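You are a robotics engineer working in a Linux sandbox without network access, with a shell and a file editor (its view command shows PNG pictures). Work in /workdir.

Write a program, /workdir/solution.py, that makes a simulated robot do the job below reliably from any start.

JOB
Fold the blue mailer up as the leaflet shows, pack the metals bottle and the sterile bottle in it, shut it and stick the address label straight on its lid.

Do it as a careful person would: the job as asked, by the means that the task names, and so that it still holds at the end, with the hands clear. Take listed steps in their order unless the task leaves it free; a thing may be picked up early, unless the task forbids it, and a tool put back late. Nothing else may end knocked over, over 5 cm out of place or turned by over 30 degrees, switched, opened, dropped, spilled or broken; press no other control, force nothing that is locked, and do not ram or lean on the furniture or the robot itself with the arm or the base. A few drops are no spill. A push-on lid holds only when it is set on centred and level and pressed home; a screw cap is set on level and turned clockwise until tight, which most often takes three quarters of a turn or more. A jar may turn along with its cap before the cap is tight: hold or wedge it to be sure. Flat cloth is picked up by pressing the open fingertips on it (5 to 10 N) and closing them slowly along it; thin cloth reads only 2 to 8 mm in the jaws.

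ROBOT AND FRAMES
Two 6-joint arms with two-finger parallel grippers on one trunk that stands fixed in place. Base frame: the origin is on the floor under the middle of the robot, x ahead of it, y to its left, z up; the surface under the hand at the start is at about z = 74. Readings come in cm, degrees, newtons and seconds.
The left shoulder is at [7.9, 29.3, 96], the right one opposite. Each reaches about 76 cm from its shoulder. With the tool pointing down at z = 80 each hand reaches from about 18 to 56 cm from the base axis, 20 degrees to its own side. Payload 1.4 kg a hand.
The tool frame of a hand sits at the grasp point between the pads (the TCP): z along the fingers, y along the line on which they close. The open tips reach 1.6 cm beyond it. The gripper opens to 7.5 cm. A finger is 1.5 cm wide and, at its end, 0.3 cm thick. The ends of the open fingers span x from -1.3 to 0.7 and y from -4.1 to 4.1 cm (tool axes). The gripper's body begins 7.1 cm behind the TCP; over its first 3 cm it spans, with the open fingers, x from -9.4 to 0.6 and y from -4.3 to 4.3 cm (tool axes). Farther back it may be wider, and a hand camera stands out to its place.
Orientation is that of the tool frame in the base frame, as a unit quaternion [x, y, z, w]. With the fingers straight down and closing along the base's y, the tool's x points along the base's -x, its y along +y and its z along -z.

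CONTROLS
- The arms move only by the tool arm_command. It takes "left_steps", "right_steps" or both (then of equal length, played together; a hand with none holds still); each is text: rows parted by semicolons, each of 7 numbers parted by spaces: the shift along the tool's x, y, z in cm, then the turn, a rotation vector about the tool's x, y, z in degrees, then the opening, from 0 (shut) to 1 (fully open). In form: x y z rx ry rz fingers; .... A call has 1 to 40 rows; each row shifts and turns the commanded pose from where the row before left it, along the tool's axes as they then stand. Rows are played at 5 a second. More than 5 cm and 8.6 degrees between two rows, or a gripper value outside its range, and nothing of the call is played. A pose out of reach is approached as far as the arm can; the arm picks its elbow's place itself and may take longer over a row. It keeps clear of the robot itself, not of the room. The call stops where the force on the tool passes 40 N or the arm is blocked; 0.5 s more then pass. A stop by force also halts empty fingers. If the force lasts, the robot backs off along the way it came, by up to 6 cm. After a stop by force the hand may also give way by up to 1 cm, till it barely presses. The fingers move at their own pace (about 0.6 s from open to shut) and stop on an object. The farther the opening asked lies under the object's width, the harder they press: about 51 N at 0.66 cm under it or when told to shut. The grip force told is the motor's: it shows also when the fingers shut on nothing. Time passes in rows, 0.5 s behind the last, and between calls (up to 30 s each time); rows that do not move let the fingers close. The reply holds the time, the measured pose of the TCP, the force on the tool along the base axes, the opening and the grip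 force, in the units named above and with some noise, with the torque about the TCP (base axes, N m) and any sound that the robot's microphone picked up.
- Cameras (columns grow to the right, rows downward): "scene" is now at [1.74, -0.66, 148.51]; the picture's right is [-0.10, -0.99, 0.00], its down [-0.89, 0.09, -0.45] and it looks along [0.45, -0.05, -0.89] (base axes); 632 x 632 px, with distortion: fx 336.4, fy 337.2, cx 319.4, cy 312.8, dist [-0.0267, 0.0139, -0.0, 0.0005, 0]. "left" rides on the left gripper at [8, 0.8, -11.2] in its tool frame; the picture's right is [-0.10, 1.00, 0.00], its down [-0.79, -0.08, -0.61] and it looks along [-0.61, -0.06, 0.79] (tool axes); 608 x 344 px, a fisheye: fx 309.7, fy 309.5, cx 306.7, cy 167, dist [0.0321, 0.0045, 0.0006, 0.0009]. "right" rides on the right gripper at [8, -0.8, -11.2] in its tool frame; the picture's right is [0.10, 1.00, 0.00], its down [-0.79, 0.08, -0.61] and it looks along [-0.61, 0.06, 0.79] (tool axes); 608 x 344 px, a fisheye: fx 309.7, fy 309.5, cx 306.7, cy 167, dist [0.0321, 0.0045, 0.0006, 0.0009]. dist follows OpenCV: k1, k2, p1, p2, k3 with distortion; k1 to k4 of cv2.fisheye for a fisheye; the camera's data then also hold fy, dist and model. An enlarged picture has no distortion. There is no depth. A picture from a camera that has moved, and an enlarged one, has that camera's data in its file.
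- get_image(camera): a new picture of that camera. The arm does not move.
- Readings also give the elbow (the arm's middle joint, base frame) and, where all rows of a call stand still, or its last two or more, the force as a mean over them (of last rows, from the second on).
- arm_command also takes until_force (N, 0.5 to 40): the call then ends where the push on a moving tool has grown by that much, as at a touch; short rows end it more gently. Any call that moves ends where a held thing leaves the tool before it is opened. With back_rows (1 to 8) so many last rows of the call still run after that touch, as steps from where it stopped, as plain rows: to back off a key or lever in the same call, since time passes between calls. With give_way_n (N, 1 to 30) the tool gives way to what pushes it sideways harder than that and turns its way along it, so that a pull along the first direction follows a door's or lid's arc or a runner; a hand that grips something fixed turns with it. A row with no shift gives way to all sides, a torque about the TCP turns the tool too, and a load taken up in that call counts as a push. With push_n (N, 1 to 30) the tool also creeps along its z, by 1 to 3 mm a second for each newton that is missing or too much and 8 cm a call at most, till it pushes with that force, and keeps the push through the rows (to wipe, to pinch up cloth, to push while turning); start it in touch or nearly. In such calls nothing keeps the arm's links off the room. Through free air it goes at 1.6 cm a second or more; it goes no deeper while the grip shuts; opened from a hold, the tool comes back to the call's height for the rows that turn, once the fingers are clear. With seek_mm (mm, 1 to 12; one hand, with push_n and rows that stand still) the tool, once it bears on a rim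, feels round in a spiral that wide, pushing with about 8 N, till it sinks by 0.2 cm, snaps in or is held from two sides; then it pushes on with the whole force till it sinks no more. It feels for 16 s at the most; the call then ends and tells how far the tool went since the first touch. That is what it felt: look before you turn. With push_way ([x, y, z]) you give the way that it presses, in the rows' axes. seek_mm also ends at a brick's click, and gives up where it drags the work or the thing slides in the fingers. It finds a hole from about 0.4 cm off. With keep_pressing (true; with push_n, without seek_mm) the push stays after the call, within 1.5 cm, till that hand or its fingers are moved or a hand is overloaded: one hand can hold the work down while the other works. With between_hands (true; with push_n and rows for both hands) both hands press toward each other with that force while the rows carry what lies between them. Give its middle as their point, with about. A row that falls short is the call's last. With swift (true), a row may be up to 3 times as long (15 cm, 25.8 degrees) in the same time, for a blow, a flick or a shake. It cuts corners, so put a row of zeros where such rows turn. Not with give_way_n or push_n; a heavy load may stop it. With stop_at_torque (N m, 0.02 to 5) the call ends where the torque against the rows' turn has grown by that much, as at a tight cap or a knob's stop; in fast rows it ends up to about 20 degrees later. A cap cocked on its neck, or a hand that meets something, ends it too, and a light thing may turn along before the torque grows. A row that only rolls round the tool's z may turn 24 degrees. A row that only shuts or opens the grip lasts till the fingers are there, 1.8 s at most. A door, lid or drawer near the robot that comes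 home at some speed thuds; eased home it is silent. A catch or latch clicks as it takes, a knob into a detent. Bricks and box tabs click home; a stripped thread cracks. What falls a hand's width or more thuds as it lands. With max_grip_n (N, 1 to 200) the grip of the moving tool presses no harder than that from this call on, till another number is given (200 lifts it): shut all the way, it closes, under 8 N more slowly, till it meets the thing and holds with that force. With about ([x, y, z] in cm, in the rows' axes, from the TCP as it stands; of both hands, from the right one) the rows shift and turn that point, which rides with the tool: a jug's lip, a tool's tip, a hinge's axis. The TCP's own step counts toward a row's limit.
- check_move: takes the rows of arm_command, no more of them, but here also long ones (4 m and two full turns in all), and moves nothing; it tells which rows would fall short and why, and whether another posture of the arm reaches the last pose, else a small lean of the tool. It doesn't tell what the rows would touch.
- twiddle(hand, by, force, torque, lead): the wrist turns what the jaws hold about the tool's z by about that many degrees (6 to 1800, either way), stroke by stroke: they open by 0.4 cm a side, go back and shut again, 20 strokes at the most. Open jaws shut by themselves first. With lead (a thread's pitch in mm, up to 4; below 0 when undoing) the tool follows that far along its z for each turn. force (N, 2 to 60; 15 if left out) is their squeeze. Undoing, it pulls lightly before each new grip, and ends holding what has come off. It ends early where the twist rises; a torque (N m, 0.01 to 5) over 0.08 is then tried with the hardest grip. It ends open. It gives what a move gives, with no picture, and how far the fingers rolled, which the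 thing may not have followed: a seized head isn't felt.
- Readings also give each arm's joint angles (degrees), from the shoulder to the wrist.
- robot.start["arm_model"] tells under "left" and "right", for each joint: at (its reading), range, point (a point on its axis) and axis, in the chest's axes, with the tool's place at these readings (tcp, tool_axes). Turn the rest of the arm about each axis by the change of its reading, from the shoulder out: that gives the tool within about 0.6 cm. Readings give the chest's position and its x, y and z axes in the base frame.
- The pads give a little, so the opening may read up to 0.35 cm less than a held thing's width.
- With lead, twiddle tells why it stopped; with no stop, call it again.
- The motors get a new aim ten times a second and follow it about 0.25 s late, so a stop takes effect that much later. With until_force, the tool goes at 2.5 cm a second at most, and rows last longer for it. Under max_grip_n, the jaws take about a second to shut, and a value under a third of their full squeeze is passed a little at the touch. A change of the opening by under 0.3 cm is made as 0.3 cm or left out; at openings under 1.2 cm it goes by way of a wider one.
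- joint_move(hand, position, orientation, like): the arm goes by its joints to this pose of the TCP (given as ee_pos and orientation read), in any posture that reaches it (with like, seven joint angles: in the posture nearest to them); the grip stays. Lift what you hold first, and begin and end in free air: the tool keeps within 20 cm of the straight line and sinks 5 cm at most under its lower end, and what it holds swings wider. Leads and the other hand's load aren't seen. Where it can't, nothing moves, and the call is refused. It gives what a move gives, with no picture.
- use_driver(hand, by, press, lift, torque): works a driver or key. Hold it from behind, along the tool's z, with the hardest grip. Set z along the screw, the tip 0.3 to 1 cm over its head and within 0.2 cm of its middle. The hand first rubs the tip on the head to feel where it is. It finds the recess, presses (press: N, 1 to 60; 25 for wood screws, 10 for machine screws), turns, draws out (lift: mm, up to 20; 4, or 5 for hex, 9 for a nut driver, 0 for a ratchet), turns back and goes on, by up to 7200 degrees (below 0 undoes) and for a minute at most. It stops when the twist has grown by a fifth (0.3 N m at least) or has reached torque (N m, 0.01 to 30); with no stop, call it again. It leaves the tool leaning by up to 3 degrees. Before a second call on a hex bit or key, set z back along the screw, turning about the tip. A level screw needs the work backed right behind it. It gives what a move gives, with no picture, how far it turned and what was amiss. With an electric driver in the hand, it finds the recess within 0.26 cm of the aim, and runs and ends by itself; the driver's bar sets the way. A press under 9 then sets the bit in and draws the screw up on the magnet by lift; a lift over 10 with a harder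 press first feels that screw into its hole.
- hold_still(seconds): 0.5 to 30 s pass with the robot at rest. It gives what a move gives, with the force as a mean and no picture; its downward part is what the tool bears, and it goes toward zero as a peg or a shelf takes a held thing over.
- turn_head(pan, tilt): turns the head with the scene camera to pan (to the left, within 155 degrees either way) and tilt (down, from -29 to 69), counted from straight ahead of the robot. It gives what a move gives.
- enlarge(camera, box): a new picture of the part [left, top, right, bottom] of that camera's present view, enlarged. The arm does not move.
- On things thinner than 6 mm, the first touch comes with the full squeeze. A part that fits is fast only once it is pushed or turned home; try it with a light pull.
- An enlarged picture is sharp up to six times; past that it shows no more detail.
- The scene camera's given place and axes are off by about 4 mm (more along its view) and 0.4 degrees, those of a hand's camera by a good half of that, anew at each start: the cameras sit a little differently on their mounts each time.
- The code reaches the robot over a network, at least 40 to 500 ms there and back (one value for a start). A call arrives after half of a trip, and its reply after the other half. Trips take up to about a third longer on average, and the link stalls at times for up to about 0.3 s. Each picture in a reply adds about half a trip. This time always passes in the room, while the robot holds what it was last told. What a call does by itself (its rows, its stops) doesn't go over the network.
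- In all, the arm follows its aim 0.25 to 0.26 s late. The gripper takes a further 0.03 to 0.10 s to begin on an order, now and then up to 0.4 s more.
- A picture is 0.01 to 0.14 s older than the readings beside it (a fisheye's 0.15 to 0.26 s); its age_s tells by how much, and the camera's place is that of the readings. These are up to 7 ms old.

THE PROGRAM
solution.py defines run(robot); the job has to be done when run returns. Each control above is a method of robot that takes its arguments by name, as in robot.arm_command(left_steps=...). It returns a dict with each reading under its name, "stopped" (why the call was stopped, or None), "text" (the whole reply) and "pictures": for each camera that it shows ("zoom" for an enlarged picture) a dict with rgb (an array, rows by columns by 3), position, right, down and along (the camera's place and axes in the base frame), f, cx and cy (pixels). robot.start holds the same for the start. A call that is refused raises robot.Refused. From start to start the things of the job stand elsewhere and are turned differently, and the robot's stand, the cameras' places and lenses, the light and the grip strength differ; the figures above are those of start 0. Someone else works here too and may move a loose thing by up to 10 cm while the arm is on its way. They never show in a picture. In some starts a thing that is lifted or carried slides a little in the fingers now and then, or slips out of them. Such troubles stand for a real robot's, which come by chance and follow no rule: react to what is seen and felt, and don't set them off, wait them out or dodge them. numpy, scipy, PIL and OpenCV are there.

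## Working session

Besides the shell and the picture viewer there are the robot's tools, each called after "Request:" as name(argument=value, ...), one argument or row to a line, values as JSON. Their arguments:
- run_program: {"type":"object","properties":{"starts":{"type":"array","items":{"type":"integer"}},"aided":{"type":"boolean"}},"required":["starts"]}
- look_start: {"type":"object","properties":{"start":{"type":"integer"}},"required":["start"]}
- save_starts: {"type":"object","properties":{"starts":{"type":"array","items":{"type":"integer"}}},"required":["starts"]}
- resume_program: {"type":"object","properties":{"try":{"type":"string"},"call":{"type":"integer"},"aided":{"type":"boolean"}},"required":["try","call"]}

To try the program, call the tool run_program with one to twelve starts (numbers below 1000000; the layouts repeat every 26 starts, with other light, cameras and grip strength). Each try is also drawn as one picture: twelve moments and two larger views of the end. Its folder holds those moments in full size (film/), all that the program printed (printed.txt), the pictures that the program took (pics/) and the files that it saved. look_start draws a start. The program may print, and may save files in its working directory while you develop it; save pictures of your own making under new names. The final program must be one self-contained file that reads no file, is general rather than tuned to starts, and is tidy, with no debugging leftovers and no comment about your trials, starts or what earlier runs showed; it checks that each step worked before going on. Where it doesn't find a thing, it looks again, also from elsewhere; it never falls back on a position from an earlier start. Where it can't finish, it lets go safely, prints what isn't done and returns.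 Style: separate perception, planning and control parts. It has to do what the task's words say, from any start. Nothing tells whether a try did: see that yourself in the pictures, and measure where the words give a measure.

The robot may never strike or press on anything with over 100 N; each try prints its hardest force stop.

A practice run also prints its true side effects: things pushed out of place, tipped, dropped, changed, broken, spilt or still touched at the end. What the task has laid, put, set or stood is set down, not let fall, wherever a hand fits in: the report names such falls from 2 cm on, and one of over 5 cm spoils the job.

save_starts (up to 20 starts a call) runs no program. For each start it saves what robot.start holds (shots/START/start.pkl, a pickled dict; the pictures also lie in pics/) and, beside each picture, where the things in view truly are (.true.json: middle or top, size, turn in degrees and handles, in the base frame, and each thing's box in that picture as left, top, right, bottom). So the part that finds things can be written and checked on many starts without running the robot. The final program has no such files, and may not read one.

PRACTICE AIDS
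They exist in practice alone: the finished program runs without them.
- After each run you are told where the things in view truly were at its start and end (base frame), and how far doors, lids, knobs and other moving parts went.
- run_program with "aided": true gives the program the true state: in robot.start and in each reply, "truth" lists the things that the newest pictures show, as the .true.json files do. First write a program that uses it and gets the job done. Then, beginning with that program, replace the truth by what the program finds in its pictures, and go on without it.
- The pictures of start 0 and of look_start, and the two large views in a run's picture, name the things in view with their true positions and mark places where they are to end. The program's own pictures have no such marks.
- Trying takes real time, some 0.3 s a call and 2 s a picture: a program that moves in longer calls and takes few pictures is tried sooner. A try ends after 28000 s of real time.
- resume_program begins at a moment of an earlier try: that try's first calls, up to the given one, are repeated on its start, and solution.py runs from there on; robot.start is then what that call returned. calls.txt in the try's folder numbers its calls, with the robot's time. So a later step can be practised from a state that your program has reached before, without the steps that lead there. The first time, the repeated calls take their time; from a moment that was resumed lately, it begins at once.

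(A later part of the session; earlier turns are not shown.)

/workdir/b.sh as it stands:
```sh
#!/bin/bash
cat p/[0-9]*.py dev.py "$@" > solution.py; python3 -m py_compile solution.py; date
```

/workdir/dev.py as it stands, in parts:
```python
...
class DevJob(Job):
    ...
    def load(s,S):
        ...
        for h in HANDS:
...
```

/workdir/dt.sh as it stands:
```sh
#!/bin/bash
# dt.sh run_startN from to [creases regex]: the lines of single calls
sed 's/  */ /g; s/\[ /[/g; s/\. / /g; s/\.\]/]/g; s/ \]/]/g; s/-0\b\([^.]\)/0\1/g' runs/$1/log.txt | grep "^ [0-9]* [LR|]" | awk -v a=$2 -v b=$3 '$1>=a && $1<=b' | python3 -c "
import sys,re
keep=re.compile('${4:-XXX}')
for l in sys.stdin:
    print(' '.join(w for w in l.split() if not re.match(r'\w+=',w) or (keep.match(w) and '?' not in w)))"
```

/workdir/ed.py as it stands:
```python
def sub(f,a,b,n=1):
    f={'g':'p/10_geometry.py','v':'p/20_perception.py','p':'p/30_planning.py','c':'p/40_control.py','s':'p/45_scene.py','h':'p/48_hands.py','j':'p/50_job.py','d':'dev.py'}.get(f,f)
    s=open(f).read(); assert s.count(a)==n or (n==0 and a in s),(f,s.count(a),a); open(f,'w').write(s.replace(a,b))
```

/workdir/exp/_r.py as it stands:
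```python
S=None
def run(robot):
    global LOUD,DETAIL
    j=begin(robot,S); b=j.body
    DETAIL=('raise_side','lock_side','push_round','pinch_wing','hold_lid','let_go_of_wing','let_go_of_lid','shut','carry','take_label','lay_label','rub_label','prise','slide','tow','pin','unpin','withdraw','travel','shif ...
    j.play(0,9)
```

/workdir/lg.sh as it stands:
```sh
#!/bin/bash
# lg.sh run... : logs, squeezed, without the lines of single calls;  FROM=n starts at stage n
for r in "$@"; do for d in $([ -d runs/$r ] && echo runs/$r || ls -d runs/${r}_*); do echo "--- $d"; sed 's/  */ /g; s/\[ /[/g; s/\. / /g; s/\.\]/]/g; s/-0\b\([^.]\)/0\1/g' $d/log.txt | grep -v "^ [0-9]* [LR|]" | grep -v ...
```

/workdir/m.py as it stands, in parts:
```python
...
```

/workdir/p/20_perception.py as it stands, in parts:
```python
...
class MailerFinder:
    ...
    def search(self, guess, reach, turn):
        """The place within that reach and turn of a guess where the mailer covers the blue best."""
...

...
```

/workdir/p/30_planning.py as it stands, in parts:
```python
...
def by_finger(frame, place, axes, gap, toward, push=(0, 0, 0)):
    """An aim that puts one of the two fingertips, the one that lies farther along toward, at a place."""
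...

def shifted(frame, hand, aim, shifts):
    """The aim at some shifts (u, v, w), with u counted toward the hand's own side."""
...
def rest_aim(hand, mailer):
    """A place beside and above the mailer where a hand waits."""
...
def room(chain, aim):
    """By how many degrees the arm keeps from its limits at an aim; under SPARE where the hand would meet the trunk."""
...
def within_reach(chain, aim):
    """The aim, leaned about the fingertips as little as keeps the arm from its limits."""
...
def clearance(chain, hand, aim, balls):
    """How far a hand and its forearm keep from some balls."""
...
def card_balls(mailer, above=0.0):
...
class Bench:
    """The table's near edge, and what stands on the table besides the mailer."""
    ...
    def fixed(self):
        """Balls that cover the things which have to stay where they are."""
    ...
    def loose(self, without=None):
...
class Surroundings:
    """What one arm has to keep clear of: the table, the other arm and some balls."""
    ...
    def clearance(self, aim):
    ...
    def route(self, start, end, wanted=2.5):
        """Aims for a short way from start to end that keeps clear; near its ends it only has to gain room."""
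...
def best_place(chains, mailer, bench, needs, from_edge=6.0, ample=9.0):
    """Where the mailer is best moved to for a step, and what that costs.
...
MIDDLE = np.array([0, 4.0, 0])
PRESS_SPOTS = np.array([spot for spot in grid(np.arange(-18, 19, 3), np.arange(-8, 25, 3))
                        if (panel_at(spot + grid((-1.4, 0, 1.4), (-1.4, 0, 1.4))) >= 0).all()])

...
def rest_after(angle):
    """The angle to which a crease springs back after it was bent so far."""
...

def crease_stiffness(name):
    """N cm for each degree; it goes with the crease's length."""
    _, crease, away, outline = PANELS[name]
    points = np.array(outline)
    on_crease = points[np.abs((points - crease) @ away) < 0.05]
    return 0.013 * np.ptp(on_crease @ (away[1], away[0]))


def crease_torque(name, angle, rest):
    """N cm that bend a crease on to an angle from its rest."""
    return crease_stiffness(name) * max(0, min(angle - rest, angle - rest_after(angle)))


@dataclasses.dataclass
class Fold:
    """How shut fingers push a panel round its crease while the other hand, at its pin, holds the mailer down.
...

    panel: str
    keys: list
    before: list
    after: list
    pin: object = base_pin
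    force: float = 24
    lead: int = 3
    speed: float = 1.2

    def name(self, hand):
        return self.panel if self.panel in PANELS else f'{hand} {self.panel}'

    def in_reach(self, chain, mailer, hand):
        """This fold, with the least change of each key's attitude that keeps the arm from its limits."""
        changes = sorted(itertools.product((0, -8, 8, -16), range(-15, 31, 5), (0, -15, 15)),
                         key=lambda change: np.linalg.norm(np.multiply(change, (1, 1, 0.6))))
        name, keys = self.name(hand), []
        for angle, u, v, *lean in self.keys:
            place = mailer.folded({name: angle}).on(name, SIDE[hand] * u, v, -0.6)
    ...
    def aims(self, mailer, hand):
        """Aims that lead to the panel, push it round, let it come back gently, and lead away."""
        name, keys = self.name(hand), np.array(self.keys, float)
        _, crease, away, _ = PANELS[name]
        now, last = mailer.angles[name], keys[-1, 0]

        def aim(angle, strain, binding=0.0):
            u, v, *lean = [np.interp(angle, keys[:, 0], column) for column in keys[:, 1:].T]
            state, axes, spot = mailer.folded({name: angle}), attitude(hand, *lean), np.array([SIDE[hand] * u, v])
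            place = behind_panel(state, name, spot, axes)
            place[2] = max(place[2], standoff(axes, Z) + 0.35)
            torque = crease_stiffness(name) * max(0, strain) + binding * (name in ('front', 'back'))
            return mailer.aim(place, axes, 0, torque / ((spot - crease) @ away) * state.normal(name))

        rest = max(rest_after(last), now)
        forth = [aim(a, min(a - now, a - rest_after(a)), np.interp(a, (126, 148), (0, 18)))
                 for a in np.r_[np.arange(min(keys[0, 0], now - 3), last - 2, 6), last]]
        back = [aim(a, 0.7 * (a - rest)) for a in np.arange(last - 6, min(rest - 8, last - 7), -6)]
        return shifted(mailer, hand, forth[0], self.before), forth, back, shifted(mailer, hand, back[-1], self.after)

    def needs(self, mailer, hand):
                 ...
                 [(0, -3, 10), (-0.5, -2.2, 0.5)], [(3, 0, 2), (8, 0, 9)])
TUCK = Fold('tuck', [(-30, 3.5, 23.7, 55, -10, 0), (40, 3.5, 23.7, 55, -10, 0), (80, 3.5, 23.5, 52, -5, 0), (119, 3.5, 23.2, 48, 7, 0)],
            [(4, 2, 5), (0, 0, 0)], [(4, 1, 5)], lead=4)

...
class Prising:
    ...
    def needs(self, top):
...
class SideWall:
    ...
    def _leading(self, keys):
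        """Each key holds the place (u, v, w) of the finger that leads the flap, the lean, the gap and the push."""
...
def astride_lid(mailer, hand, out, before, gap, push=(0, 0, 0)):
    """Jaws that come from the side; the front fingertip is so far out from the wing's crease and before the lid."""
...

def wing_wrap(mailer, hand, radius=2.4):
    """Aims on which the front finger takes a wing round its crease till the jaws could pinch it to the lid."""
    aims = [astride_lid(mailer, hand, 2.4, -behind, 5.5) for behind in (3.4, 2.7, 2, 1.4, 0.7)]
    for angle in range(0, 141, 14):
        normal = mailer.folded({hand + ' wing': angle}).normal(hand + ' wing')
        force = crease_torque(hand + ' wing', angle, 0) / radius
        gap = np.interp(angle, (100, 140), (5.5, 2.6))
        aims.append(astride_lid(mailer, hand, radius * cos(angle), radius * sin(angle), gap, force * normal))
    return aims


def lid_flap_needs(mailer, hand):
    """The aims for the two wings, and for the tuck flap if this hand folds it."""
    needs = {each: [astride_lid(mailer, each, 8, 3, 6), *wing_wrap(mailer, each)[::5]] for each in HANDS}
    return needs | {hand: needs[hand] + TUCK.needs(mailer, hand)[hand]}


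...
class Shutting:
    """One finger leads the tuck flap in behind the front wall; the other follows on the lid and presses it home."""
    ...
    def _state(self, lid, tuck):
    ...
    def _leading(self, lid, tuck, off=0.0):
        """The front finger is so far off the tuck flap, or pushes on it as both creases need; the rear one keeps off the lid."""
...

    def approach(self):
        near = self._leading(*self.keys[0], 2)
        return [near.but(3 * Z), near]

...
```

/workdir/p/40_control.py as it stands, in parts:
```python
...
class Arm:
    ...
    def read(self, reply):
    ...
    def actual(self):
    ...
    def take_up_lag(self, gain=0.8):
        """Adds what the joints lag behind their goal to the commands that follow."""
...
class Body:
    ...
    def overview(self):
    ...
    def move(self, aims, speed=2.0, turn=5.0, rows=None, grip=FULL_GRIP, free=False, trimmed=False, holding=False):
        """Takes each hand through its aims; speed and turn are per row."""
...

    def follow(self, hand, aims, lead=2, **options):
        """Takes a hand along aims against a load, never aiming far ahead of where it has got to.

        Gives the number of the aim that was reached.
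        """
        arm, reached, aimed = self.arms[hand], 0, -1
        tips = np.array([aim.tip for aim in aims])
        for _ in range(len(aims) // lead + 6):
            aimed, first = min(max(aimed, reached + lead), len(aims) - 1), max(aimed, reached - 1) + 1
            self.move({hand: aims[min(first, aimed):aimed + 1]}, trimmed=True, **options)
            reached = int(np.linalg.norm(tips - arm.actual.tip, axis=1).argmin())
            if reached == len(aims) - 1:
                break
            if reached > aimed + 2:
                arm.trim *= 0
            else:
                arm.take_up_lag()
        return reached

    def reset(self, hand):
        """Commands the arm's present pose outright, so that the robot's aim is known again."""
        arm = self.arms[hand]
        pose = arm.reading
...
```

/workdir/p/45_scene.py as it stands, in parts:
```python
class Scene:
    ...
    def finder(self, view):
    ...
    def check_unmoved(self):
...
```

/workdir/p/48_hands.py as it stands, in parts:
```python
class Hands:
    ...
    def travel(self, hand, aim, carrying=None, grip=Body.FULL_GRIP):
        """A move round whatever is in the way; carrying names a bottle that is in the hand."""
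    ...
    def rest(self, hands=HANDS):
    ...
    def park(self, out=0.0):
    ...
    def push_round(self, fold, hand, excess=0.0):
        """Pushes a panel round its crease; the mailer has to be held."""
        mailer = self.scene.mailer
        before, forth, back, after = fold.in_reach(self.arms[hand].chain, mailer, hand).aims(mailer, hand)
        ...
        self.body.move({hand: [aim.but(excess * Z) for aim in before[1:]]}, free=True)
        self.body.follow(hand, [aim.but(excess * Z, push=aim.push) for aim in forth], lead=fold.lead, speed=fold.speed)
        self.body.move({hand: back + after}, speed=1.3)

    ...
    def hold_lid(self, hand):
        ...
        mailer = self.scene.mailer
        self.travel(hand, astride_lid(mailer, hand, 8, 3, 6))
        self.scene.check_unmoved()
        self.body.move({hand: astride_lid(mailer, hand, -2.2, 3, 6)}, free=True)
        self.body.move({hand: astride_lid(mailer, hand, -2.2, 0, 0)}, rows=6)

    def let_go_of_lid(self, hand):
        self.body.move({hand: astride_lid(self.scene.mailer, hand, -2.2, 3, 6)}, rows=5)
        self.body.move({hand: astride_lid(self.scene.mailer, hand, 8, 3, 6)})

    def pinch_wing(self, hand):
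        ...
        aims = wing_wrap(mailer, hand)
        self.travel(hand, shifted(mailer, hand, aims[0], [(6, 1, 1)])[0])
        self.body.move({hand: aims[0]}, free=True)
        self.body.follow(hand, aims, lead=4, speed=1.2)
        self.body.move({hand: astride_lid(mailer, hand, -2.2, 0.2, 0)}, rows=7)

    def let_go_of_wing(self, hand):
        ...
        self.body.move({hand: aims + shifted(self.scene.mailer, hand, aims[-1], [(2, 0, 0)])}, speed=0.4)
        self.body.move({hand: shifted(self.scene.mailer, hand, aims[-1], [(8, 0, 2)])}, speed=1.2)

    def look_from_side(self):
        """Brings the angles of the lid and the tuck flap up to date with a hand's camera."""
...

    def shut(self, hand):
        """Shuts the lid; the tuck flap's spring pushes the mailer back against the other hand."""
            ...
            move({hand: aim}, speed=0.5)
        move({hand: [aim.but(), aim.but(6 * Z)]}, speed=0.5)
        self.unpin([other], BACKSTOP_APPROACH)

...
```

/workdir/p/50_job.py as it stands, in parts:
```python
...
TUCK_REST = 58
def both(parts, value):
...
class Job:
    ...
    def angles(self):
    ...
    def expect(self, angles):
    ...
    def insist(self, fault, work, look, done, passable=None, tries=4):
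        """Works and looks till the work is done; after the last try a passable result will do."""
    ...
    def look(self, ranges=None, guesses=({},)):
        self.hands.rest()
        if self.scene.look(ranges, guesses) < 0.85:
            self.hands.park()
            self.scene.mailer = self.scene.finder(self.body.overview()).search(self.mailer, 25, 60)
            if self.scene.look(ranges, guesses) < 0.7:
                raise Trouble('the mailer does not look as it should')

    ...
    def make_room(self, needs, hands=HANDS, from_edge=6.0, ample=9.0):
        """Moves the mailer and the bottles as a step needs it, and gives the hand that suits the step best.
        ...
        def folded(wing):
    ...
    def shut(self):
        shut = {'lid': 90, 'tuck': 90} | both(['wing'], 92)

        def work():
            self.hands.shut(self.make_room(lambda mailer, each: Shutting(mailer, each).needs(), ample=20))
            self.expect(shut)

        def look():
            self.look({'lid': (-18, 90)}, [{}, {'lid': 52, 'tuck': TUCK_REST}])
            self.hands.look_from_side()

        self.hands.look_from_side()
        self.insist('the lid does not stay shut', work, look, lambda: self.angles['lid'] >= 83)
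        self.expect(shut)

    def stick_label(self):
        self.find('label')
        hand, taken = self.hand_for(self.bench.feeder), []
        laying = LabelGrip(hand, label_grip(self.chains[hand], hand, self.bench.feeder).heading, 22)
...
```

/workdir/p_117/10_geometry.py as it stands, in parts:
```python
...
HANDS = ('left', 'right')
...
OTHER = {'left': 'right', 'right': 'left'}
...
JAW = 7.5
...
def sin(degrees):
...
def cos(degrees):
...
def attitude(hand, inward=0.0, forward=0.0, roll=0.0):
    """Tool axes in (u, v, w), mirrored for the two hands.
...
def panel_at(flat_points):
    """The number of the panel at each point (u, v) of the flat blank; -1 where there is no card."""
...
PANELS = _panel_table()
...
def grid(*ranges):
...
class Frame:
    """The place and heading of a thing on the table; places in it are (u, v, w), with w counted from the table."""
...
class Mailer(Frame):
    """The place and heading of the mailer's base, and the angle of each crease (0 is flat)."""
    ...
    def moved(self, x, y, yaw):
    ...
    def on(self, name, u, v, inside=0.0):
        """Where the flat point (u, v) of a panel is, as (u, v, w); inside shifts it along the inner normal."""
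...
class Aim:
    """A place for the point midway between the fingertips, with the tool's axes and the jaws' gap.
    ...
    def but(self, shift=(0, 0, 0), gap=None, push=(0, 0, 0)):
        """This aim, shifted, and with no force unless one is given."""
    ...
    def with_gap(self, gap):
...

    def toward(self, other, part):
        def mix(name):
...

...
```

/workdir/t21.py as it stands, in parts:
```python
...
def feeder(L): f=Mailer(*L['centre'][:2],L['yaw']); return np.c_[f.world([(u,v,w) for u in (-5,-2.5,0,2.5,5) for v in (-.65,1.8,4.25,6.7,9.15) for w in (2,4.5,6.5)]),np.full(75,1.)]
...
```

```bash
cd /workdir && cp -r p p_120 && cat > e1.py <<'EOF'
exec(open('ed.py').read())
sub('p','''def crease_stiffness(name):
    """N cm for each degree; it goes with the crease's length."""
    _, crease, away, outline = PANELS[name]
    points = np.array(outline)
    on_crease = points[np.abs((points - crease) @ away) < 0.05]
    return 0.013 * np.ptp(on_crease @ (away[1], away[0]))


def crease_torque(name, angle, rest):
    """N cm that bend a crease on to an angle from its rest."""
    return crease_stiffness(name) * max(0, min(angle - rest, angle - rest_after(angle)))
''','''def crease_torque(name, angle, rest):
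    """N cm that bend a crease on from its rest: it springs as far as it was bent before, and then it yields."""
    _, crease, away, outline = PANELS[name]
    points = np.array(outline)
    length = np.ptp(points[np.abs((points - crease) @ away) < 0.05] @ (away[1], away[0]))
    return 0.013 * length * max(55, angle - rest_after(angle)) * np.clip((angle - rest) / max(12, 0.82 * rest + 6.7), 0, 1)
''')
sub('p','''        def aim(angle, strain, binding=0.0):''','''        def aim(angle, torque):''')
sub('p','''            torque = crease_stiffness(name) * max(0, strain) + binding * (name in ('front', 'back'))
''','')
sub('p','''        rest = max(rest_after(last), now)
        forth = [aim(a, min(a - now, a - rest_after(a)), np.interp(a, (126, 148), (0, 18)))
                 for a in np.r_[np.arange(min(keys[0, 0], now - 3), last - 2, 6), last]]
        back = [aim(a, 0.7 * (a - rest)) for a in np.arange(last - 6, min(rest - 8, last - 7), -6)]
''','''        rest, binding = max(rest_after(last), now), 18 * (name in ('front', 'back'))
        forth = [aim(a, crease_torque(name, a, now) + np.interp(a, (126, 148), (0, binding)))
                 for a in np.r_[np.arange(min(keys[0, 0], now - 3), last - 2, 6), last]]
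        back = [aim(a, 0.7 * crease_torque(name, a, rest)) for a in np.arange(last - 6, min(rest - 8, last - 7), -6)]
''')
sub('p','''    speed: float = 1.2

    def name''','''    speed: float = 1.2
    braced: bool = False

    def name''')
sub('p','''TUCK = Fold('tuck', [(-30, 3.5, 23.7, 55, -10, 0), (40, 3.5, 23.7, 55, -10, 0), (80, 3.5, 23.5, 52, -5, 0), (119, 3.5, 23.2, 48, 7, 0)],
            [(4, 2, 5), (0, 0, 0)], [(4, 1, 5)], lead=4)''','''TUCK = Fold('tuck', [(-30, -1, 23.7, 55, -10, 0), (40, -1, 23.7, 55, -10, 0), (80, -1, 23.5, 52, -5, 0), (114, -1, 23.2, 48, 5, 0)],
            [(4, 2, 5), (0, 0, 0)], [(4, 1, 5)], lead=4, braced=True)''')
sub('g','''    def toward(self, other, part):''','''    def against(self, other):
        """This aim, with the force and the torque that balance the push of another."""
        return Aim(self.tip, self.axes, self.gap, -other.push, np.cross(self.tip - other.tip, other.push))

    def toward(self, other, part):''')
sub('c','''    def follow(self, hand, aims, lead=2, **options):
        """Takes a hand along aims against a load, never aiming far ahead of where it has got to.

        Gives the number of the aim that was reached.
        """
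        arm, reached, aimed = self.arms[hand], 0, -1''','''    def follow(self, hand, aims, lead=2, braced=False, **options):
        """Takes a hand along aims against a load, never aiming far ahead of where it has got to.

        If braced, the other hand, which holds the work, pushes back as hard.
        """
        arm, reached, aimed = self.arms[hand], 0, -1
        holding = {OTHER[hand]: self.arms[OTHER[hand]].aim} if braced else {}''')
sub('c','''            self.move({hand: aims[min(first, aimed):aimed + 1]}, trimmed=True, **options)
''','''            way = aims[min(first, aimed):aimed + 1]
            self.move({hand: way} | {other: [held.against(aim) for aim in way] for other, held in holding.items()},
                      trimmed=True, **options)
''')
sub('c','''            else:
                arm.take_up_lag()
        return reached
''','''            else:
                arm.take_up_lag()
            for other in holding:
                self.arms[other].take_up_lag(0.5)
        return holding
''')
sub('c','''        If braced, the other hand, which holds the work, pushes back as hard.
''','''        If braced, the other hand, which holds the work, pushes back as hard; gives the aim that relaxes it.
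''')
sub('h','''        self.body.follow(hand, [aim.but(excess * Z, push=aim.push) for aim in forth], lead=fold.lead, speed=fold.speed)
        self.body.move({hand: back + after}, speed=1.3)''','''        relaxed = self.body.follow(hand, [aim.but(excess * Z, push=aim.push) for aim in forth], fold.lead, fold.braced, speed=fold.speed)
        self.body.move({hand: back + after} | relaxed, speed=1.3)''')
sub('h','''        self.body.follow(hand, aims, lead=4, speed=1.2)
        self.body.move({hand: astride_lid(mailer, hand, -2.2, 0.2, 0)}, rows=7)''','''        relaxed = self.body.follow(hand, aims, lead=4, braced=True, speed=1.2)
        self.body.move({hand: astride_lid(mailer, hand, -2.2, 0.2, 0)} | relaxed, rows=7)''')
# shutting
sub('p','''    def approach(self):
        near = self._leading(*self.keys[0], 2)''','''    def bending(self):
        """The fingertips straddle the tuck flap's crease, where they have the lever to bend the lid for the first time."""
        def aim(lid, off=0.0, load=0.0):
            state = self._state(lid, self.keys[0, 1] + 8 * load)
            push = load * np.array([0, -np.interp(lid, (0, 25), (1, 0)), -np.interp(lid, (0, 25, 60), (4.5, 3, 1.5))])
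            return by_finger(self.mailer, state.on('tuck', 0, 22.3, -0.3 - off), attitude(self.hand, self.LEAN, 0, 90), 3, -Y, push)

        now = self.keys[0, 0]
        forth = [aim(lid, 0, 1) for lid in np.linspace(now + 4, 64, 8)]
        return [aim(now, 1.5).but(4 * Z), aim(now, 1.5)], forth, [aim(52, 0, 0.5), aim(40), aim(30, 1), aim(30, 1).but(5 * Z)]

    def approach(self):
        near = self._leading(*self.keys[0], 2)''')
sub('h','''    def shut(self, hand):''','''    def bend_lid(self, hand):
        (far, near), forth, back = Shutting(self.scene.mailer, hand).bending()
        self.travel(hand, far)
        self.scene.check_unmoved()
        self.body.move({hand: near}, free=True)
        self.body.follow(hand, forth, speed=0.8)
        self.body.move({hand: back}, speed=1)

    def shut(self, hand):''')
sub('h','''        move({hand: [aim.but(), aim.but(6 * Z)]}, speed=0.5)
''','''        loose = self.arms[hand].actual.but(gap=JAW)
        move({hand: [loose, loose.but(3 * Z)]}, speed=0.5)
        move({hand: loose.but(14 * Z)})
''')
sub('j','''        shut = {'lid': 90, 'tuck': 90} | both(['wing'], 92)

        def work():
            self.hands.shut(self.make_room(lambda mailer, each: Shutting(mailer, each).needs(), ample=20))
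            self.expect(shut)

        def look():
            self.look({'lid': (-18, 90)}, [{}, {'lid': 52, 'tuck': TUCK_REST}])
            self.hands.look_from_side()

        self.hands.look_from_side()
        self.insist('the lid does not stay shut', work, look, lambda: self.angles['lid'] >= 83)
        self.expect(shut)
''','''        shut = {'lid': 90, 'tuck': 90} | both(['wing'], 92)

        def hand():
            return self.make_room(lambda mailer, each: Shutting(mailer, each).needs(), ample=20)

        def look(*guesses):
            self.look({'lid': (-18, 90)}, [{}, *guesses])
            self.hands.look_from_side()

        def lid(angle):
            return lambda: self.angles['lid'] >= angle

        self.hands.look_from_side()
        self.insist('the lid does not bend', lambda: self.hands.bend_lid(hand()), lambda: look({'lid': 32}), lid(24), lid(12), tries=3)
        self.insist('the lid does not stay shut', lambda: self.hands.shut(hand()), lambda: look(shut, {'lid': 48}), lid(83))
        self.expect(shut)
''')
EOF
python3 e1.py; grep -n "crease_stiffness" p/*.py dev*.py; cat off.py | head -50; ls runs/120_start12/state05* runs/120_start12/state04[67]*
```

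```text
import glob,pickle,time
exec(''.join(open(f).read() for f in sorted(glob.glob('p/[0-9]*.py'))))
np.set_printoptions(precision=1,suppress=True,linewidth=170)
ST=pickle.load(open('shots/20/start.pkl','rb')); CH={h:Chain(ST,h) for h in HANDS}
import json
def mtrue(s):
    T={}
    for f in glob.glob(f'shots/{s}/pics/*.true.json'):
        for t in json.load(open(f))['things']: T[t['name'][12:]]=t
    loc={'back wall':(0,7.82),'front wall':(0,-7.74),'lid':(0,15.5),'tuck flap':(0,22.86)}
    for n,g in(('left',-1),('right',1)):
        for k,(u,v) in {'back ear':(11.63,7.65),'front ear':(11.63,-7.64),'inner wall':(17.51,0),'outer wall':(12.08,0),'wall top':(14.83,0),'lid wing':(10.6,15.68)}.items(): loc[n+' '+k]=(g*u,v)
    ks=[k for k in loc if k in T and T[k]['name'].startswith('blue')]
    A=np.array([loc[k] for k in ks]); B=np.array([T[k]['centre'][:2] for k in ks]); a=(A-A.mean(0))@[1,1j]; b=(B-B.mean(0))@[1,1j]
    yaw=np.degrees(np.angle((b*a.conj()).sum())); M=rot(Z,yaw); return Mailer(*(B.mean(0)-M[:2,:2]@A.mean(0)),yaw)
def pic(f):
    d=json.load(open(f[:-4]+'.json')); d['rgb']=cv2.imread(f)[:,:,::-1].copy(); return d
def draw(v,m,pose=None,w=None):
    im=(255*(v.rgb[:,:,::-1]/255.)**.7).astype(np.uint8).copy(); r=Rim(v,m,pose)
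    for p,s,c in zip(r.pixels,r.on_silhouette,r.cut): cv2.circle(im,tuple((p*16).astype(int).tolist()),16,(0,255,0) if s else (0,0,255) if c else (0,200,200),-1,cv2.LINE_AA,4)
    return im if w is None else cv2.resize(im,(w,im.shape[0]*w//im.shape[1]),interpolation=cv2.INTER_AREA)
def sheet(ims,cols,f='v/s.png'):
    h=max(i.shape[0] for i in ims); ims=[np.pad(i,((0,h-i.shape[0]),(0,0),(0,0))) for i in ims]; ims+=[0*ims[0]]*(-len(ims)%cols)
    cv2.imwrite(f,np.vstack([np.hstack(ims[i:i+cols]) for i in range(0,len(ims),cols)]))
runs/120_start12/state0468.json
runs/120_start12/state0478.json
runs/120_start12/state0519.json
runs/120_start12/state0522.json
runs/120_start12/state0532.json
runs/120_start12/state0540.json
runs/120_start12/state0544.json
runs/120_start12/state0552.json
runs/120_start12/state0556.json
```

```bash
cd /workdir && python3 -c "
import json
S=json.load(open('runs/120_start12/state0522.json')); print({k:str(v)[:200] for k,v in S.items()})"; grep -n "def begin" -A32 p/dev*.py dev*.py 2>/dev/null | cut -c1-200 | head -60; ls p
```

```text
{'E': "{'left': [-0.8598250741999547, -0.2712536094799136, 1.4973172374107953, -0.5988124661573203, -1.580696194274105, -2.187003186314502, 4.6223567840119586e-23, 0.12113080547107218, 0.19141586763577187, 0", 'bands': "{'left': [[0.17389988582694418, 0.08494107242340336, 0.11752291024222641, 1.0122696880008328, 0.7941544020864411, 0.829326183865587], [-0.4098872759466596, -0.36863322046137353, -0.7603151484232675, -", 'he': '[0.004882626922706622, -0.13653762070332046, -0.7568873311343012, -0.01916827923520419, -0.08904560109677719, 0.04935935812621938]', 'm': "[38.32945774918553, 8.747358657607506, -92.23704634171361, {'base': 0.0, 'front': 90, 'back': 90.0, 'lid': 3.0, 'tuck': -6.0, 'left front ear': 90, 'left back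 ear': 90, 'left outer': 90, 'left top': 9", 'edge': '20.0', 'ob': '[[62.0, 13.0, 74.0], [62.0, 13.4, 74.0], [62.0, 13.8, 74.0], [62.0, 14.2, 74.0], [62.4, 12.6, 74.0], [62.4, 13.0, 74.0], [62.4, 13.4, 74.0], [62.4, 13.8, 74.0], [62.4, 14.2, 74.0], [62.4, 14.6, 74.0],', 'leaflet': '[[98.80000000000001, -35.0, 74.0], [98.80000000000001, -33.0, 74.0], [98.80000000000001, -31.0, 74.0], [98.80000000000001, -29.0, 74.0], [98.80000000000001, -27.0, 74.0], [98.80000000000001, -25.0, 74', 'feeder': '[38.69333333333333, -35.56666666666667, 289.20000000000005]', 'bottles': "{'metals bottle': [44.993333333333325, 51.493333333333325, -92.39999999999999], 'sterile bottle': [33.15333333333333, 51.526666666666664, -91.73333333333333]}", 'gap': "{'left': 5.5, 'right': 7.5}", 'n': '522'}
dev.py:138:def begin(robot,S=None):
dev.py-139-    j=DevJob(DevBody(robot,S['n'] if S else 0))
dev.py-140-    if S: j.load(S)
dev.py-141-    return j
10_geometry.py
20_perception.py
30_planning.py
40_control.py
45_scene.py
48_hands.py
50_job.py
```

```bash
cd /workdir && cat > ld.py <<'EOF'
exec(open('off.py').read())
def load(run,n):
    S=json.load(open(f'runs/{run}/state{n:04d}.json')); b=Bench(); b.edge=S['edge']; b.leaflet=np.array(S['leaflet']); b.feeder=Frame(*S['feeder'])
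    b.bottles={k:Frame(*v) for k,v in S['bottles'].items()}
    m=Mailer(*S['m'][:3]); m=m.folded(S['m'][3]); return m,b
EOF
cat > t51.py <<'EOF'
exec(open('ld.py').read())
for n in (468,522):
    m,b=load('120_start12',n); print(n,m.pose,b.feeder.origin,b.feeder.yaw)
    fx=b.fixed()
    for hand in HANDS:
        p,c=best_place(CH,m,b,lid_flap_needs(m,hand)); print(hand,p.pose,round(c,1))
    for x,y in ((42,8),(38.3,8.7),(38,12),(38,16),(30,4)):
        mm=m.moved(x,y,m.yaw); N=lid_flap_needs(mm,'left')
        print(x,y,{h:(np.array([room(CH[h],a) for a in A]).round(),np.array([clearance(CH[h],h,a,fx) for a in A]).round(1)) for h,A in N.items()})
EOF
python3 t51.py
```

```text
468 [ 41.   14.9 -88.8] [ 38.7 -35.6  74. ] 289.20000000000005
left [ 42.    8.  -88.8] 6.7
right [ 31.    6.  -88.8] 9.7
42 8 {'left': (array([ 5., 22., 21., 22., 16., 11., 11., 22., 27., 35., 38., 43., 13.]), array([8.3, 2.9, 5.7, 7.4, 7.8, 3.2, 3.2, 5.3, 6.4, 7.5, 7.8, 8.1, 7.7])), 'right': (array([27., 29., 29., 27., 24.]), array([ 2.3,  7.5,  8.3,  8.7, 11.4]))}
38.3 8.7 {'left': (array([ 1., 19., 18., 19., 16., 28., 28., 31., 33., 35., 38., 43., 19.]), array([12.1,  6.1,  8.7, 10.6, 11.5,  5.6,  5.6,  7.8,  9.1, 10.5, 10.9, 10.6, 10.7])), 'right': (array([28., 30., 30., 28., 26.]), array([ 2. ,  8.8,  7.6,  8.9, 11.9]))}
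38 12 {'left': (array([-7., 10.,  9.,  7.,  8., 22., 22., 24., 28., 34., 38., 42., 13.]), array([12.8,  6.7,  9.5, 11.4, 12.9,  4.9,  4.9,  7.1,  8.5,  9.9, 10.8, 10.8, 11.6])), 'right': (array([29., 32., 32., 31., 29.]), array([ 5.2, 10. , 10.8, 12.2, 15.2]))}
38 16 {'left': (array([-14.,   1.,  -1.,  -4.,  -8.,  14.,  14.,  16.,  19.,  26.,  36.,  40.,   4.]), array([13.4,  6.6, 10. , 11.9, 13.5,  5.3,  5.3,  7.3,  8.7,  9.9, 11. , 11.2, 12.1])), 'right': (array([32., 34., 35., 34., 33.]), array([ 9.1,  9.2, 12.5, 14.5, 16.1]))}
30 4 {'left': (array([10., 26., 26., 22., 17., 34., 34., 34., 35., 37., 41., 36., 34.]), array([19.8, 12.8, 16.2, 17.8, 18.5, 14. , 14. , 15.7, 17.4, 18.1, 17.5, 17.4, 18.4])), 'right': (array([26., 28., 29., 27., 24.]), array([0.5, 3.5, 4.5, 6.6, 9.6]))}
522 [ 38.3   8.7 -92.2] [ 38.7 -35.6  74. ] 289.20000000000005
left [ 30.    4.  -92.2] 14.6
right [ 30.    4.  -92.2] 14.6
42 8 {'left': (array([-0., 16., 15., 15., 16.,  7.,  7., 18., 23., 30., 38., 42.,  8.]), array([7.5, 2.9, 5.2, 7.1, 7.3, 3.4, 3.4, 5.2, 6.3, 7.5, 7.7, 8.1, 7.5])), 'right': (array([29., 31., 32., 30., 28.]), array([ 1.2,  8.1,  7.1,  8. , 10.9]))}
38.3 8.7 {'left': (array([-4., 14., 13., 12., 14., 23., 23., 26., 30., 34., 38., 42., 15.]), array([10.6,  5.7,  8.3,  9.9, 10.8,  5.9,  5.9,  7.9,  9.2, 10.3, 10.9, 10.3, 10.9])), 'right': (array([30., 33., 34., 32., 30.]), array([ 2.3,  7.6,  7. ,  8.7, 11.7]))}
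38 12 {'left': (array([-12.,   5.,   3.,   1.,  -1.,  18.,  18.,  20.,  23.,  30.,  37.,  41.,   9.]), array([11.6,  5.9,  8.5, 10.1, 11.5,  5.1,  5.1,  7.1,  8.5,  9.8, 10.8, 10.7, 11.1])), 'right': (array([33., 35., 36., 35., 34.]), array([ 5.3, 10.2, 10.2, 12. , 15. ]))}
38 16 {'left': (array([-20.,  -4.,  -7., -10., -15.,   9.,   9.,  11.,  15.,  22.,  32.,  40.,   0.]), array([12.4,  6.6,  9. , 10.9, 12.4,  5.2,  5.2,  7.2,  8.5,  9.7, 10.8, 10.8, 12.2])), 'right': (array([36., 38., 40., 39., 38.]), array([ 9.1,  9.6, 12.7, 14.4, 16. ]))}
30 4 {'left': (array([ 5., 26., 26., 22., 17., 33., 33., 34., 34., 36., 41., 35., 34.]), array([18. , 11.9, 14.3, 16.2, 16.9, 13.9, 13.9, 15.9, 17. , 17.7, 17.1, 16.8, 18. ])), 'right': (array([28., 31., 32., 30., 28.]), array([0.9, 3.6, 4.8, 6.8, 9.2]))}
```

```bash
cd /workdir && cat > e2.py <<'EOF'
exec(open('ed.py').read())
sub('p','''def wing_wrap(mailer''','''def beside_lid(mailer, hand):
    """Where open jaws are just clear of a flat wing, on their way to the lid."""
    return astride_lid(mailer, hand, 5, 3, 6).but(4 * Z)


def wing_wrap(mailer''')
sub('p','''[astride_lid(mailer, each, 8, 3, 6), *wing_wrap''','''[beside_lid(mailer, each), *wing_wrap''')
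sub('h','''        self.travel(hand, astride_lid(mailer, hand, 8, 3, 6))
        self.scene.check_unmoved()
        self.body.move({hand: astride_lid(mailer, hand, -2.2, 3, 6)}, free=True)''','''        self.travel(hand, beside_lid(mailer, hand))
        self.scene.check_unmoved()
        self.body.move({hand: [astride_lid(mailer, hand, out, 3, 6) for out in (0.5, -2.2)]}, free=True)''')
sub('h','''        self.body.move({hand: astride_lid(self.scene.mailer, hand, 8, 3, 6)})''','''        self.body.move({hand: beside_lid(self.scene.mailer, hand)})''')
sub('h','''shifted(mailer, hand, aims[0], [(6, 1, 1)])[0])''','''shifted(mailer, hand, aims[0], [(3, 0.5, 4)])[0])''')
sub('h','''aims[-1], [(8, 0, 2)])}, speed=1.2)''','''aims[-1], [(6, 0, 4)])}, speed=1.2)''')
EOF
python3 e2.py; cat > t52.py <<'EOF'
exec(open('ld.py').read())
for n in (468,522):
    m,b=load('120_start12',n)
    for hand in HANDS:
        p,c=best_place(CH,m,b,lid_flap_needs(m,hand)); print(hand,p.pose,round(c,1))
m,b=load('120_start12',532)
balls=np.vstack([card_balls(m,.6),b.balls()])
for goal in (astride_lid(m,'right',8,3,6),beside_lid(m,'right')):
    S=Surroundings(CH['right'],'right',CH['left'],rest_aim('left',m).with_gap(3),balls); st=within_reach(CH['right'],rest_aim('right',m).with_gap(4))
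    r,l=S.route(st,goal); print(l,[(a.tip.round(),round(S.clearance(a),1),round(room(CH['right'],a))) for a in [st]+r])
EOF
python3 t52.py
```

```text
left [ 42.   10.  -88.8] 5.1
right [ 39.    8.  -88.8] 5.4
left [ 38.3   8.7 -92.2] 2.9
right [ 38.3   8.7 -92.2] 2.9
0.0 [(array([ 33., -23.,  91.]), np.float64(8.8), 37), (array([ 33., -23.,  91.]), np.float64(8.8), 37), (array([ 34., -21.,  89.]), np.float64(7.9), 34), (array([ 34., -18.,  87.]), np.float64(7.6), 37), (array([ 35., -16.,  85.]), np.float64(4.4), 37), (array([ 35., -14.,  83.]), np.float64(-0.2), 27), (array([ 35., -14.,  83.]), np.float64(-0.2), 27)]
0.0 [(array([ 33., -23.,  91.]), np.float64(8.8), 37), (array([ 33., -23.,  91.]), np.float64(8.8), 37), (array([ 34., -20.,  90.]), np.float64(8.6), 37), (array([ 34., -17.,  89.]), np.float64(6.1), 34), (array([ 35., -14.,  88.]), np.float64(3.6), 36), (array([ 36., -11.,  87.]), np.float64(0.7), 28), (array([ 36., -11.,  87.]), np.float64(0.7), 28)]
```

```bash
cd /workdir && ./lg.sh 120_start15 | head -14; ./dt.sh 120_start15 10 24; grep -n "    def search" -A28 p/20_perception.py
```

```text
--- runs/120_start15
== 0 finding the things
 look#9 (39.0 13.1 -179)d[0.8 0.5]+0 ov0.98 
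 label#10 exp [52.8 -21 260 ] 7.5 seen [52.6 -21.1 258.7] true [51.7, -21.2, 81.5] -101.0 0 on box [-12.9 34 7.5] 78
 find#10 label [53 -21 259] d [0.9 0.1] 0
 find#11 metals [37 40 76] d [0.5 0.6] 1
 find#12 sterile [28 32 -175] d [0.5 0.5] -2
 done #12 t0 cpu4
== 1 laying the blank square
 slide#12-22 14/14 -> [40 4 -78]
 look#25 (48.0 2.9 -28)d[0.6 -9.7]+126 ov0.81 
 look#29 (48.0 3.1 -33)d[0.6 -9.5]+121 ov0.81 
 slide#29-38 11/11 -> [40 4 -102]
 look#41 (37.1 4.2 -58)d[-3.9 -8.3]+123 ov0.81 
13 L[-18.2 -4.7 11.6]0.0/40 <-16 F[2 1 -2] | [0.9 0.5] 0
14 L[-18.1 -4.7 11.6]0.0/40 <-15 F[-1 0 -1] R[2.8 6.6 11.4]0.0/39 <16 F[1 1 -1] | [0.9 0.5] 0
16 L[-18.2 -2.2 1.6]0.0/39 <-15 F[-1 0 2] R[3 9.9 1.6]0.0/39 <16 F[1 -1 2] | [0.9 0.5] 0
17 L[-18 -2.1 0.5]0.0/39 <-15 F[-3 0 14] R[2.7 9.5 1.5]0.0/39 <16 F[1 -1 14] | [0.9 0.5] 0
18 L[-18 -2.2 0.5]0.0/39 <-15 F[1 0 13] R[2.7 9.5 1.6]0.0/39 <16 F[0 0 7] | [0.9 0.5] 0
19 L[-18 -2.1 0.5]0.0/39 <-15 F[0 -1 13] R[2.7 9.5 1.6]0.0/39 <16 F[2 1 9] | [0.9 0.5] 0
20 L[3.2 -8.9 0.5]0.0/39 <-17 F[-6 -4 5] R[-11.6 10.4 1.2]0.0/39 <16 F[6 5 7] | [-8.2 0.7] 25
21 L[3.4 -8.8 0.5]0.0/39 <-17 F[-6 -4 5] R[-11.6 10.4 1.2]0.0/39 <16 F[7 3 7] | [-8.2 0.7] 25
22 L[-18.6 -3.8 10.3]0.0/39 <23 F[-2 0 -3] R[3.4 7.4 10.9]0.0/39 <19 F[0 6 0] | [-6.9 9] -76
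23 R[3.4 7.3 10.9]0.0/39 <19 F[-2 5 0] | [-6.9 9] -76
24 | [-6.9 9] -76
193:    def search(self, guess, reach, turn):
194-        """The place within that reach and turn of a guess where the mailer covers the blue best."""
195-        self._prepare(guess, 0.6, anywhere=True)
196-        turned = [guess.moved(*guess.origin[:2], guess.yaw + change) for change in np.arange(-turn, turn + 1, 6)]
197-        found = [self._shifted_onto_blue(self._shifted_onto_blue(mailer, reach), 3) for mailer in turned]
198-        return max(found, key=self.overlap)
199-
200-    def _edge_support(self, mailer, names):
201-        """How well the cut edges of some panels lie on edges of the picture, in cm of length."""
202-        rim = Rim(self.view, mailer, names=names)
203-        rim.keep(rim.cut)
204-        spots = rim.pixels[:, None] + rim.normal[:, None] * np.arange(-2, 2.1)[:, None]
205-        columns, rows = np.round(spots).astype(int).transpose(2, 0, 1)
206-        gradient = self.gradient[rows, columns].reshape(*rows.shape, 2, 3)
207-        across = np.linalg.norm(np.einsum('nkic,ni->nkc', gradient, rim.normal), axis=2)
208-        strength = across ** 3 / ((gradient ** 2).sum((2, 3)) + 1e-9)
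209-        return ((np.clip(strength.max(1, initial=0) / 0.06, 0, 1) - 0.4) * np.minimum(rim.length, 1)).sum() * Rim.STEP
210-
211-    def scan(self, mailer, name, angles):
212-        """The mailer with that one of the angles at a crease which explains the picture best."""
213-        carried = [other for other in PANELS if name in lineage(other)]
214-        area = (np.linalg.norm(mailer.origin - self.view.pose[0]) / self.view.focal[0] / self.shrink) ** 2
215-
216-        def worth(state):
217-            wrong = np.abs(self.silhouette(state) - self.blue).sum() * area
218-            return self._edge_support(state, carried) - wrong - abs(state.angles[name] - mailer.angles[name]) / 100
219-
220-        return max((mailer.folded({name: angle}) for angle in angles), key=worth)
221-
```

```bash
cd /workdir && cat > e3.py <<'EOF'
exec(open('ed.py').read())
sub('p','''grid(np.arange(-18, 19, 3), np.arange(-8, 25, 3))
                        if (panel_at(spot + grid((-1.4, 0, 1.4), (-1.4, 0, 1.4))) >= 0).all()])''','''grid(np.arange(-16.5, 17, 3), np.arange(-7, 23, 2.9))
                        if (panel_at(spot + 2.7 * np.array([(cos(a), sin(a)) for a in range(15, 360, 30)])) >= 0).sum() > 10])''')
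sub('j','''        if self.scene.look(ranges, guesses) < 0.85:
            self.hands.park()
            self.scene.mailer = self.scene.finder(self.body.overview()).search(self.mailer, 25, 60)
            if self.scene.look(ranges, guesses) < 0.7:''','''        if self.scene.look(ranges, guesses) < 0.85:
            self.hands.park()
            turn = 60 if self.angles['front'] > 65 else 180
            self.scene.mailer = self.scene.finder(self.body.overview()).search(self.mailer, 25, turn)
            if self.scene.look(ranges, guesses) < 0.7:''')
EOF
python3 e3.py; cat > t53.py <<'EOF'
exec(open('ld.py').read())
for v in sorted(set(PRESS_SPOTS[:,1].round(1)))[::-1]: print(v, PRESS_SPOTS[abs(PRESS_SPOTS[:,1]-v)<.1,0])
EOF
python3 t53.py; cat t25.py | head -40
```

```text
22.0 [-4.5 -1.5  1.5  4.5]
19.1 [-4.5 -1.5  1.5  4.5]
16.2 [-7.5 -4.5 -1.5  1.5  4.5  7.5]
13.3 [-7.5 -4.5 -1.5  1.5  4.5  7.5]
10.4 [-7.5 -4.5 -1.5  1.5  4.5  7.5]
7.5 [-10.5  -7.5  -4.5  -1.5   1.5   4.5   7.5  10.5]
4.6 [-10.5  -7.5  -4.5  -1.5   1.5   4.5   7.5  10.5]
1.7 [-16.5 -13.5 -10.5  -7.5  -4.5  -1.5   1.5   4.5   7.5  10.5  13.5  16.5]
-1.2 [-16.5 -13.5 -10.5  -7.5  -4.5  -1.5   1.5   4.5   7.5  10.5  13.5  16.5]
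-4.1 [-13.5 -10.5  -7.5  -4.5  -1.5   1.5   4.5   7.5  10.5  13.5]
-7.0 [-10.5  -7.5  -4.5  -1.5   1.5   4.5   7.5  10.5]
exec(open('t18.py').read().split('def lax')[0])
import sys
BOX={'back':89,'front':88,'tuck':50,'left wing':95,'right wing':95}|both(['outer','front ear','back ear'],90)|both(['top'],92)|both(['inner'],87)
class FB:
    arms={h:type('A',(),dict(chain=CH[h])) for h in HANDS}
for s in map(int,sys.argv[1:]):
    T=things(s); S=pickle.load(open(f'shots/{s}/start.pkl','rb')); v=View(S['pictures']['scene']); t0=time.time()
    j=Job(FB()); B=j.bench; B.edge=table_edge(v); B.leaflet=find_leaflet(v)[0]; fr=lambda k:Frame(*T[k]['centre'][:2],T[k]['yaw'])
    B.feeder=fr('address label'); B.bottles={k:fr(k) for k in BOTTLES}; j.scene.mailer=mtrue(s); out=[]
    def slide(st,path,f): n=min(map(len,st.values())); j.scene.mailer=path[n-1]; out.append('slide%d/%d%s'%(n,len(path),j.mailer.pose.round().astype(int)))
    def carry(n,p): B.bottles[n]=p.goal; out.append('%s%s>%s'%(n[:3],p.grip,p.goal.pose.round().astype(int)))
    j.hands.slide=slide; j.hands.tow=lambda h,p:slide({h:p},p,0); j.hands.carry=carry; j.hands.withdraw=lambda:out.append('TROUBLE'); j.look=lambda *a:None; j.find=lambda *a:None; j.scene.look=lambda *a:None
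    try:
        j.lay_out(); out.append('| sight%s'%[len(list(sighting_aims(CH[h],h,j.mailer,B.balls()))) for h in HANDS])
        j.expect(BOX); j.pack()
    except Trouble as e: out.append(str(e))
    print(s,'e%.0f'%B.edge,*out,'%.0fs'%(time.time()-t0))
```

```bash
cd /workdir && ./m.py "120_start9:730:8:9:DETAIL=('shut','bend_lid'); j.on=('lid','tuck'); b.joints=True; j.bench.bottles.clear()" "120_start12:468:6:9:DETAIL=('shut','bend_lid','push_round','pinch_wing','hold_lid','let_go_of_wing'); j.on=('',); b.joints=True" && (python3 t25.py $(seq 0 25) > v/t25.txt 2>&1 &)
```

```text
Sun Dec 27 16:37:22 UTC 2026
```

Request:
resume_program(
  try="120_start9",
  call=730,
  aided=true,
)

```text
start 9: the program ran to its end; ended at 1791 s after 84 calls; force stops 0; side effects: none; picture: runs/121_start9/film.png
truly, at the start (base frame, cm): blue mailer middle [49.9, -2.5, 74.1], turned 109.0 degrees; metals bottle middle [53.2, 35.5, 75.7], turned 3.0 degrees; blue mailer inside top [49.5, -2.7, 74.2], turned 109.0 degrees; sterile bottle middle [48.8, 25.1, 75.7], turned -111.0 degrees; address label middle [48.9, -29.6, 81.5], turned -120.0 degrees; blue mailer tuck flap middle [28.2, -9.8, 74.1], turned to -0.0 degrees (shut 90.0, open 0.0); blue mailer lid middle [35.2, -7.5, 74.1], turned to -0.0 degrees (shut 90.0, open 0.0); blue mailer left lid wing middle [38.4, -17.6, 74.1], turned to 0.0 degrees (shut 90.0, open 0.0); blue mailer back wall middle [42.5, -5.0, 74.1], turned to -0.0 degrees (shut 90.0, open 0.0); blue mailer right lid wing middle [31.6, 2.5, 74.1], turned to 0.0 degrees (shut 90.0, open 0.0); blue mailer left back ear middle [46.3, -16.0, 74.1], turned to 0.0 degrees (shut 90.0, open 0.0); blue mailer right back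 ear middle [38.9, 6.1, 74.1], turned to 0.0 degrees (shut 90.0, open 0.0); blue mailer left outer wall middle [53.7, -14.0, 74.1], turned to -0.0 degrees (shut 90.0, open 0.0); blue mailer left wall top middle [54.6, -16.6, 74.1], turned to 0.0 degrees (shut 90.0, open 0.0); blue mailer right outer wall middle [46.0, 8.9, 74.1], turned to 0.0 degrees (shut 90.0, open 0.0); blue mailer left inner wall middle [55.4, -19.2, 74.1], turned to 0.0 degrees (shut 90.0, open 0.0)
truly, at the end (base frame, cm): blue mailer middle [38.9, 6.2, 74.1], turned -89.0 degrees; metals bottle middle [40.0, 8.9, 75.9], turned 91.0 degrees; blue mailer inside top [39.3, 6.2, 74.2], turned -89.0 degrees; sterile bottle middle [39.6, 3.0, 75.9], turned 92.0 degrees; address label middle [38.7, 4.1, 79.0], turned -89.0 degrees; blue mailer lid middle [39.0, 6.2, 78.9], turned to 91.4 degrees (shut 90.0, open 0.0); blue mailer back wall middle [44.2, 6.3, 76.6], turned to 90.8 degrees (shut 90.0, open 0.0); blue mailer front wall middle [33.6, 6.0, 76.6], turned to 89.3 degrees (shut 90.0, open 0.0); blue mailer right wall top middle [39.2, -3.2, 79.1], turned to 85.3 degrees (shut 90.0, open 0.0); blue mailer tuck flap middle [33.8, 6.0, 76.5], turned to 88.0 degrees (shut 90.0, open 0.0); blue mailer left wall top middle [38.7, 15.5, 79.1], turned to 92.7 degrees (shut 90.0, open 0.0); blue mailer right lid wing middle [39.1, -2.5, 77.1], turned to 92.8 degrees (shut 90.0, open 0.0); blue mailer left lid wing middle [38.7, 14.6, 77.1], turned to 100.1 degrees (shut 90.0, open 0.0); blue mailer right inner wall middle [39.2, -2.9, 76.7], turned to 93.8 degrees (shut 90.0, open 0.0); blue mailer right front ear middle [36.1, -3.3, 76.5], turned to 89.5 degrees (shut 90.0, open 0.0); blue mailer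 left inner wall middle [38.7, 15.3, 76.6], turned to 86.4 degrees (shut 90.0, open 0.0)
truly, parts that move: blue mailer tuck flap turns from 90 (shut) to 0 (open) degrees: -0 at the start, -1.3 to 126.8 on the way, 88 at the end; blue mailer lid turns from 90 (shut) to 0 (open) degrees: -0 at the start, -6.7 to 91.5 on the way, 91.4 at the end; blue mailer left lid wing turns from 90 (shut) to 0 (open) degrees: 0 at the start, -1.4 to 172 on the way, 100.1 at the end; blue mailer back wall turns from 90 (shut) to 0 (open) degrees: -0 at the start, -0.3 to 157.2 on the way, 90.8 at the end; blue mailer right lid wing turns from 90 (shut) to 0 (open) degrees: 0 at the start, 0 to 172 on the way, 92.8 at the end; blue mailer left back ear turns from 90 (shut) to 0 (open) degrees: 0 at the start, -41.7 to 141.9 on the way, 89.5 at the end; blue mailer right back ear turns from 90 (shut) to 0 (open) degrees: 0 at the start, -41 to 149.1 on the way, 89.5 at the end; blue mailer left outer wall turns from 90 (shut) to 0 (open) degrees: -0 at the start, -5 to 90.6 on the way, 89.5 at the end
GAVE UP 9 sticking the label on #809 [32.  4. 81.] is out of reach
```

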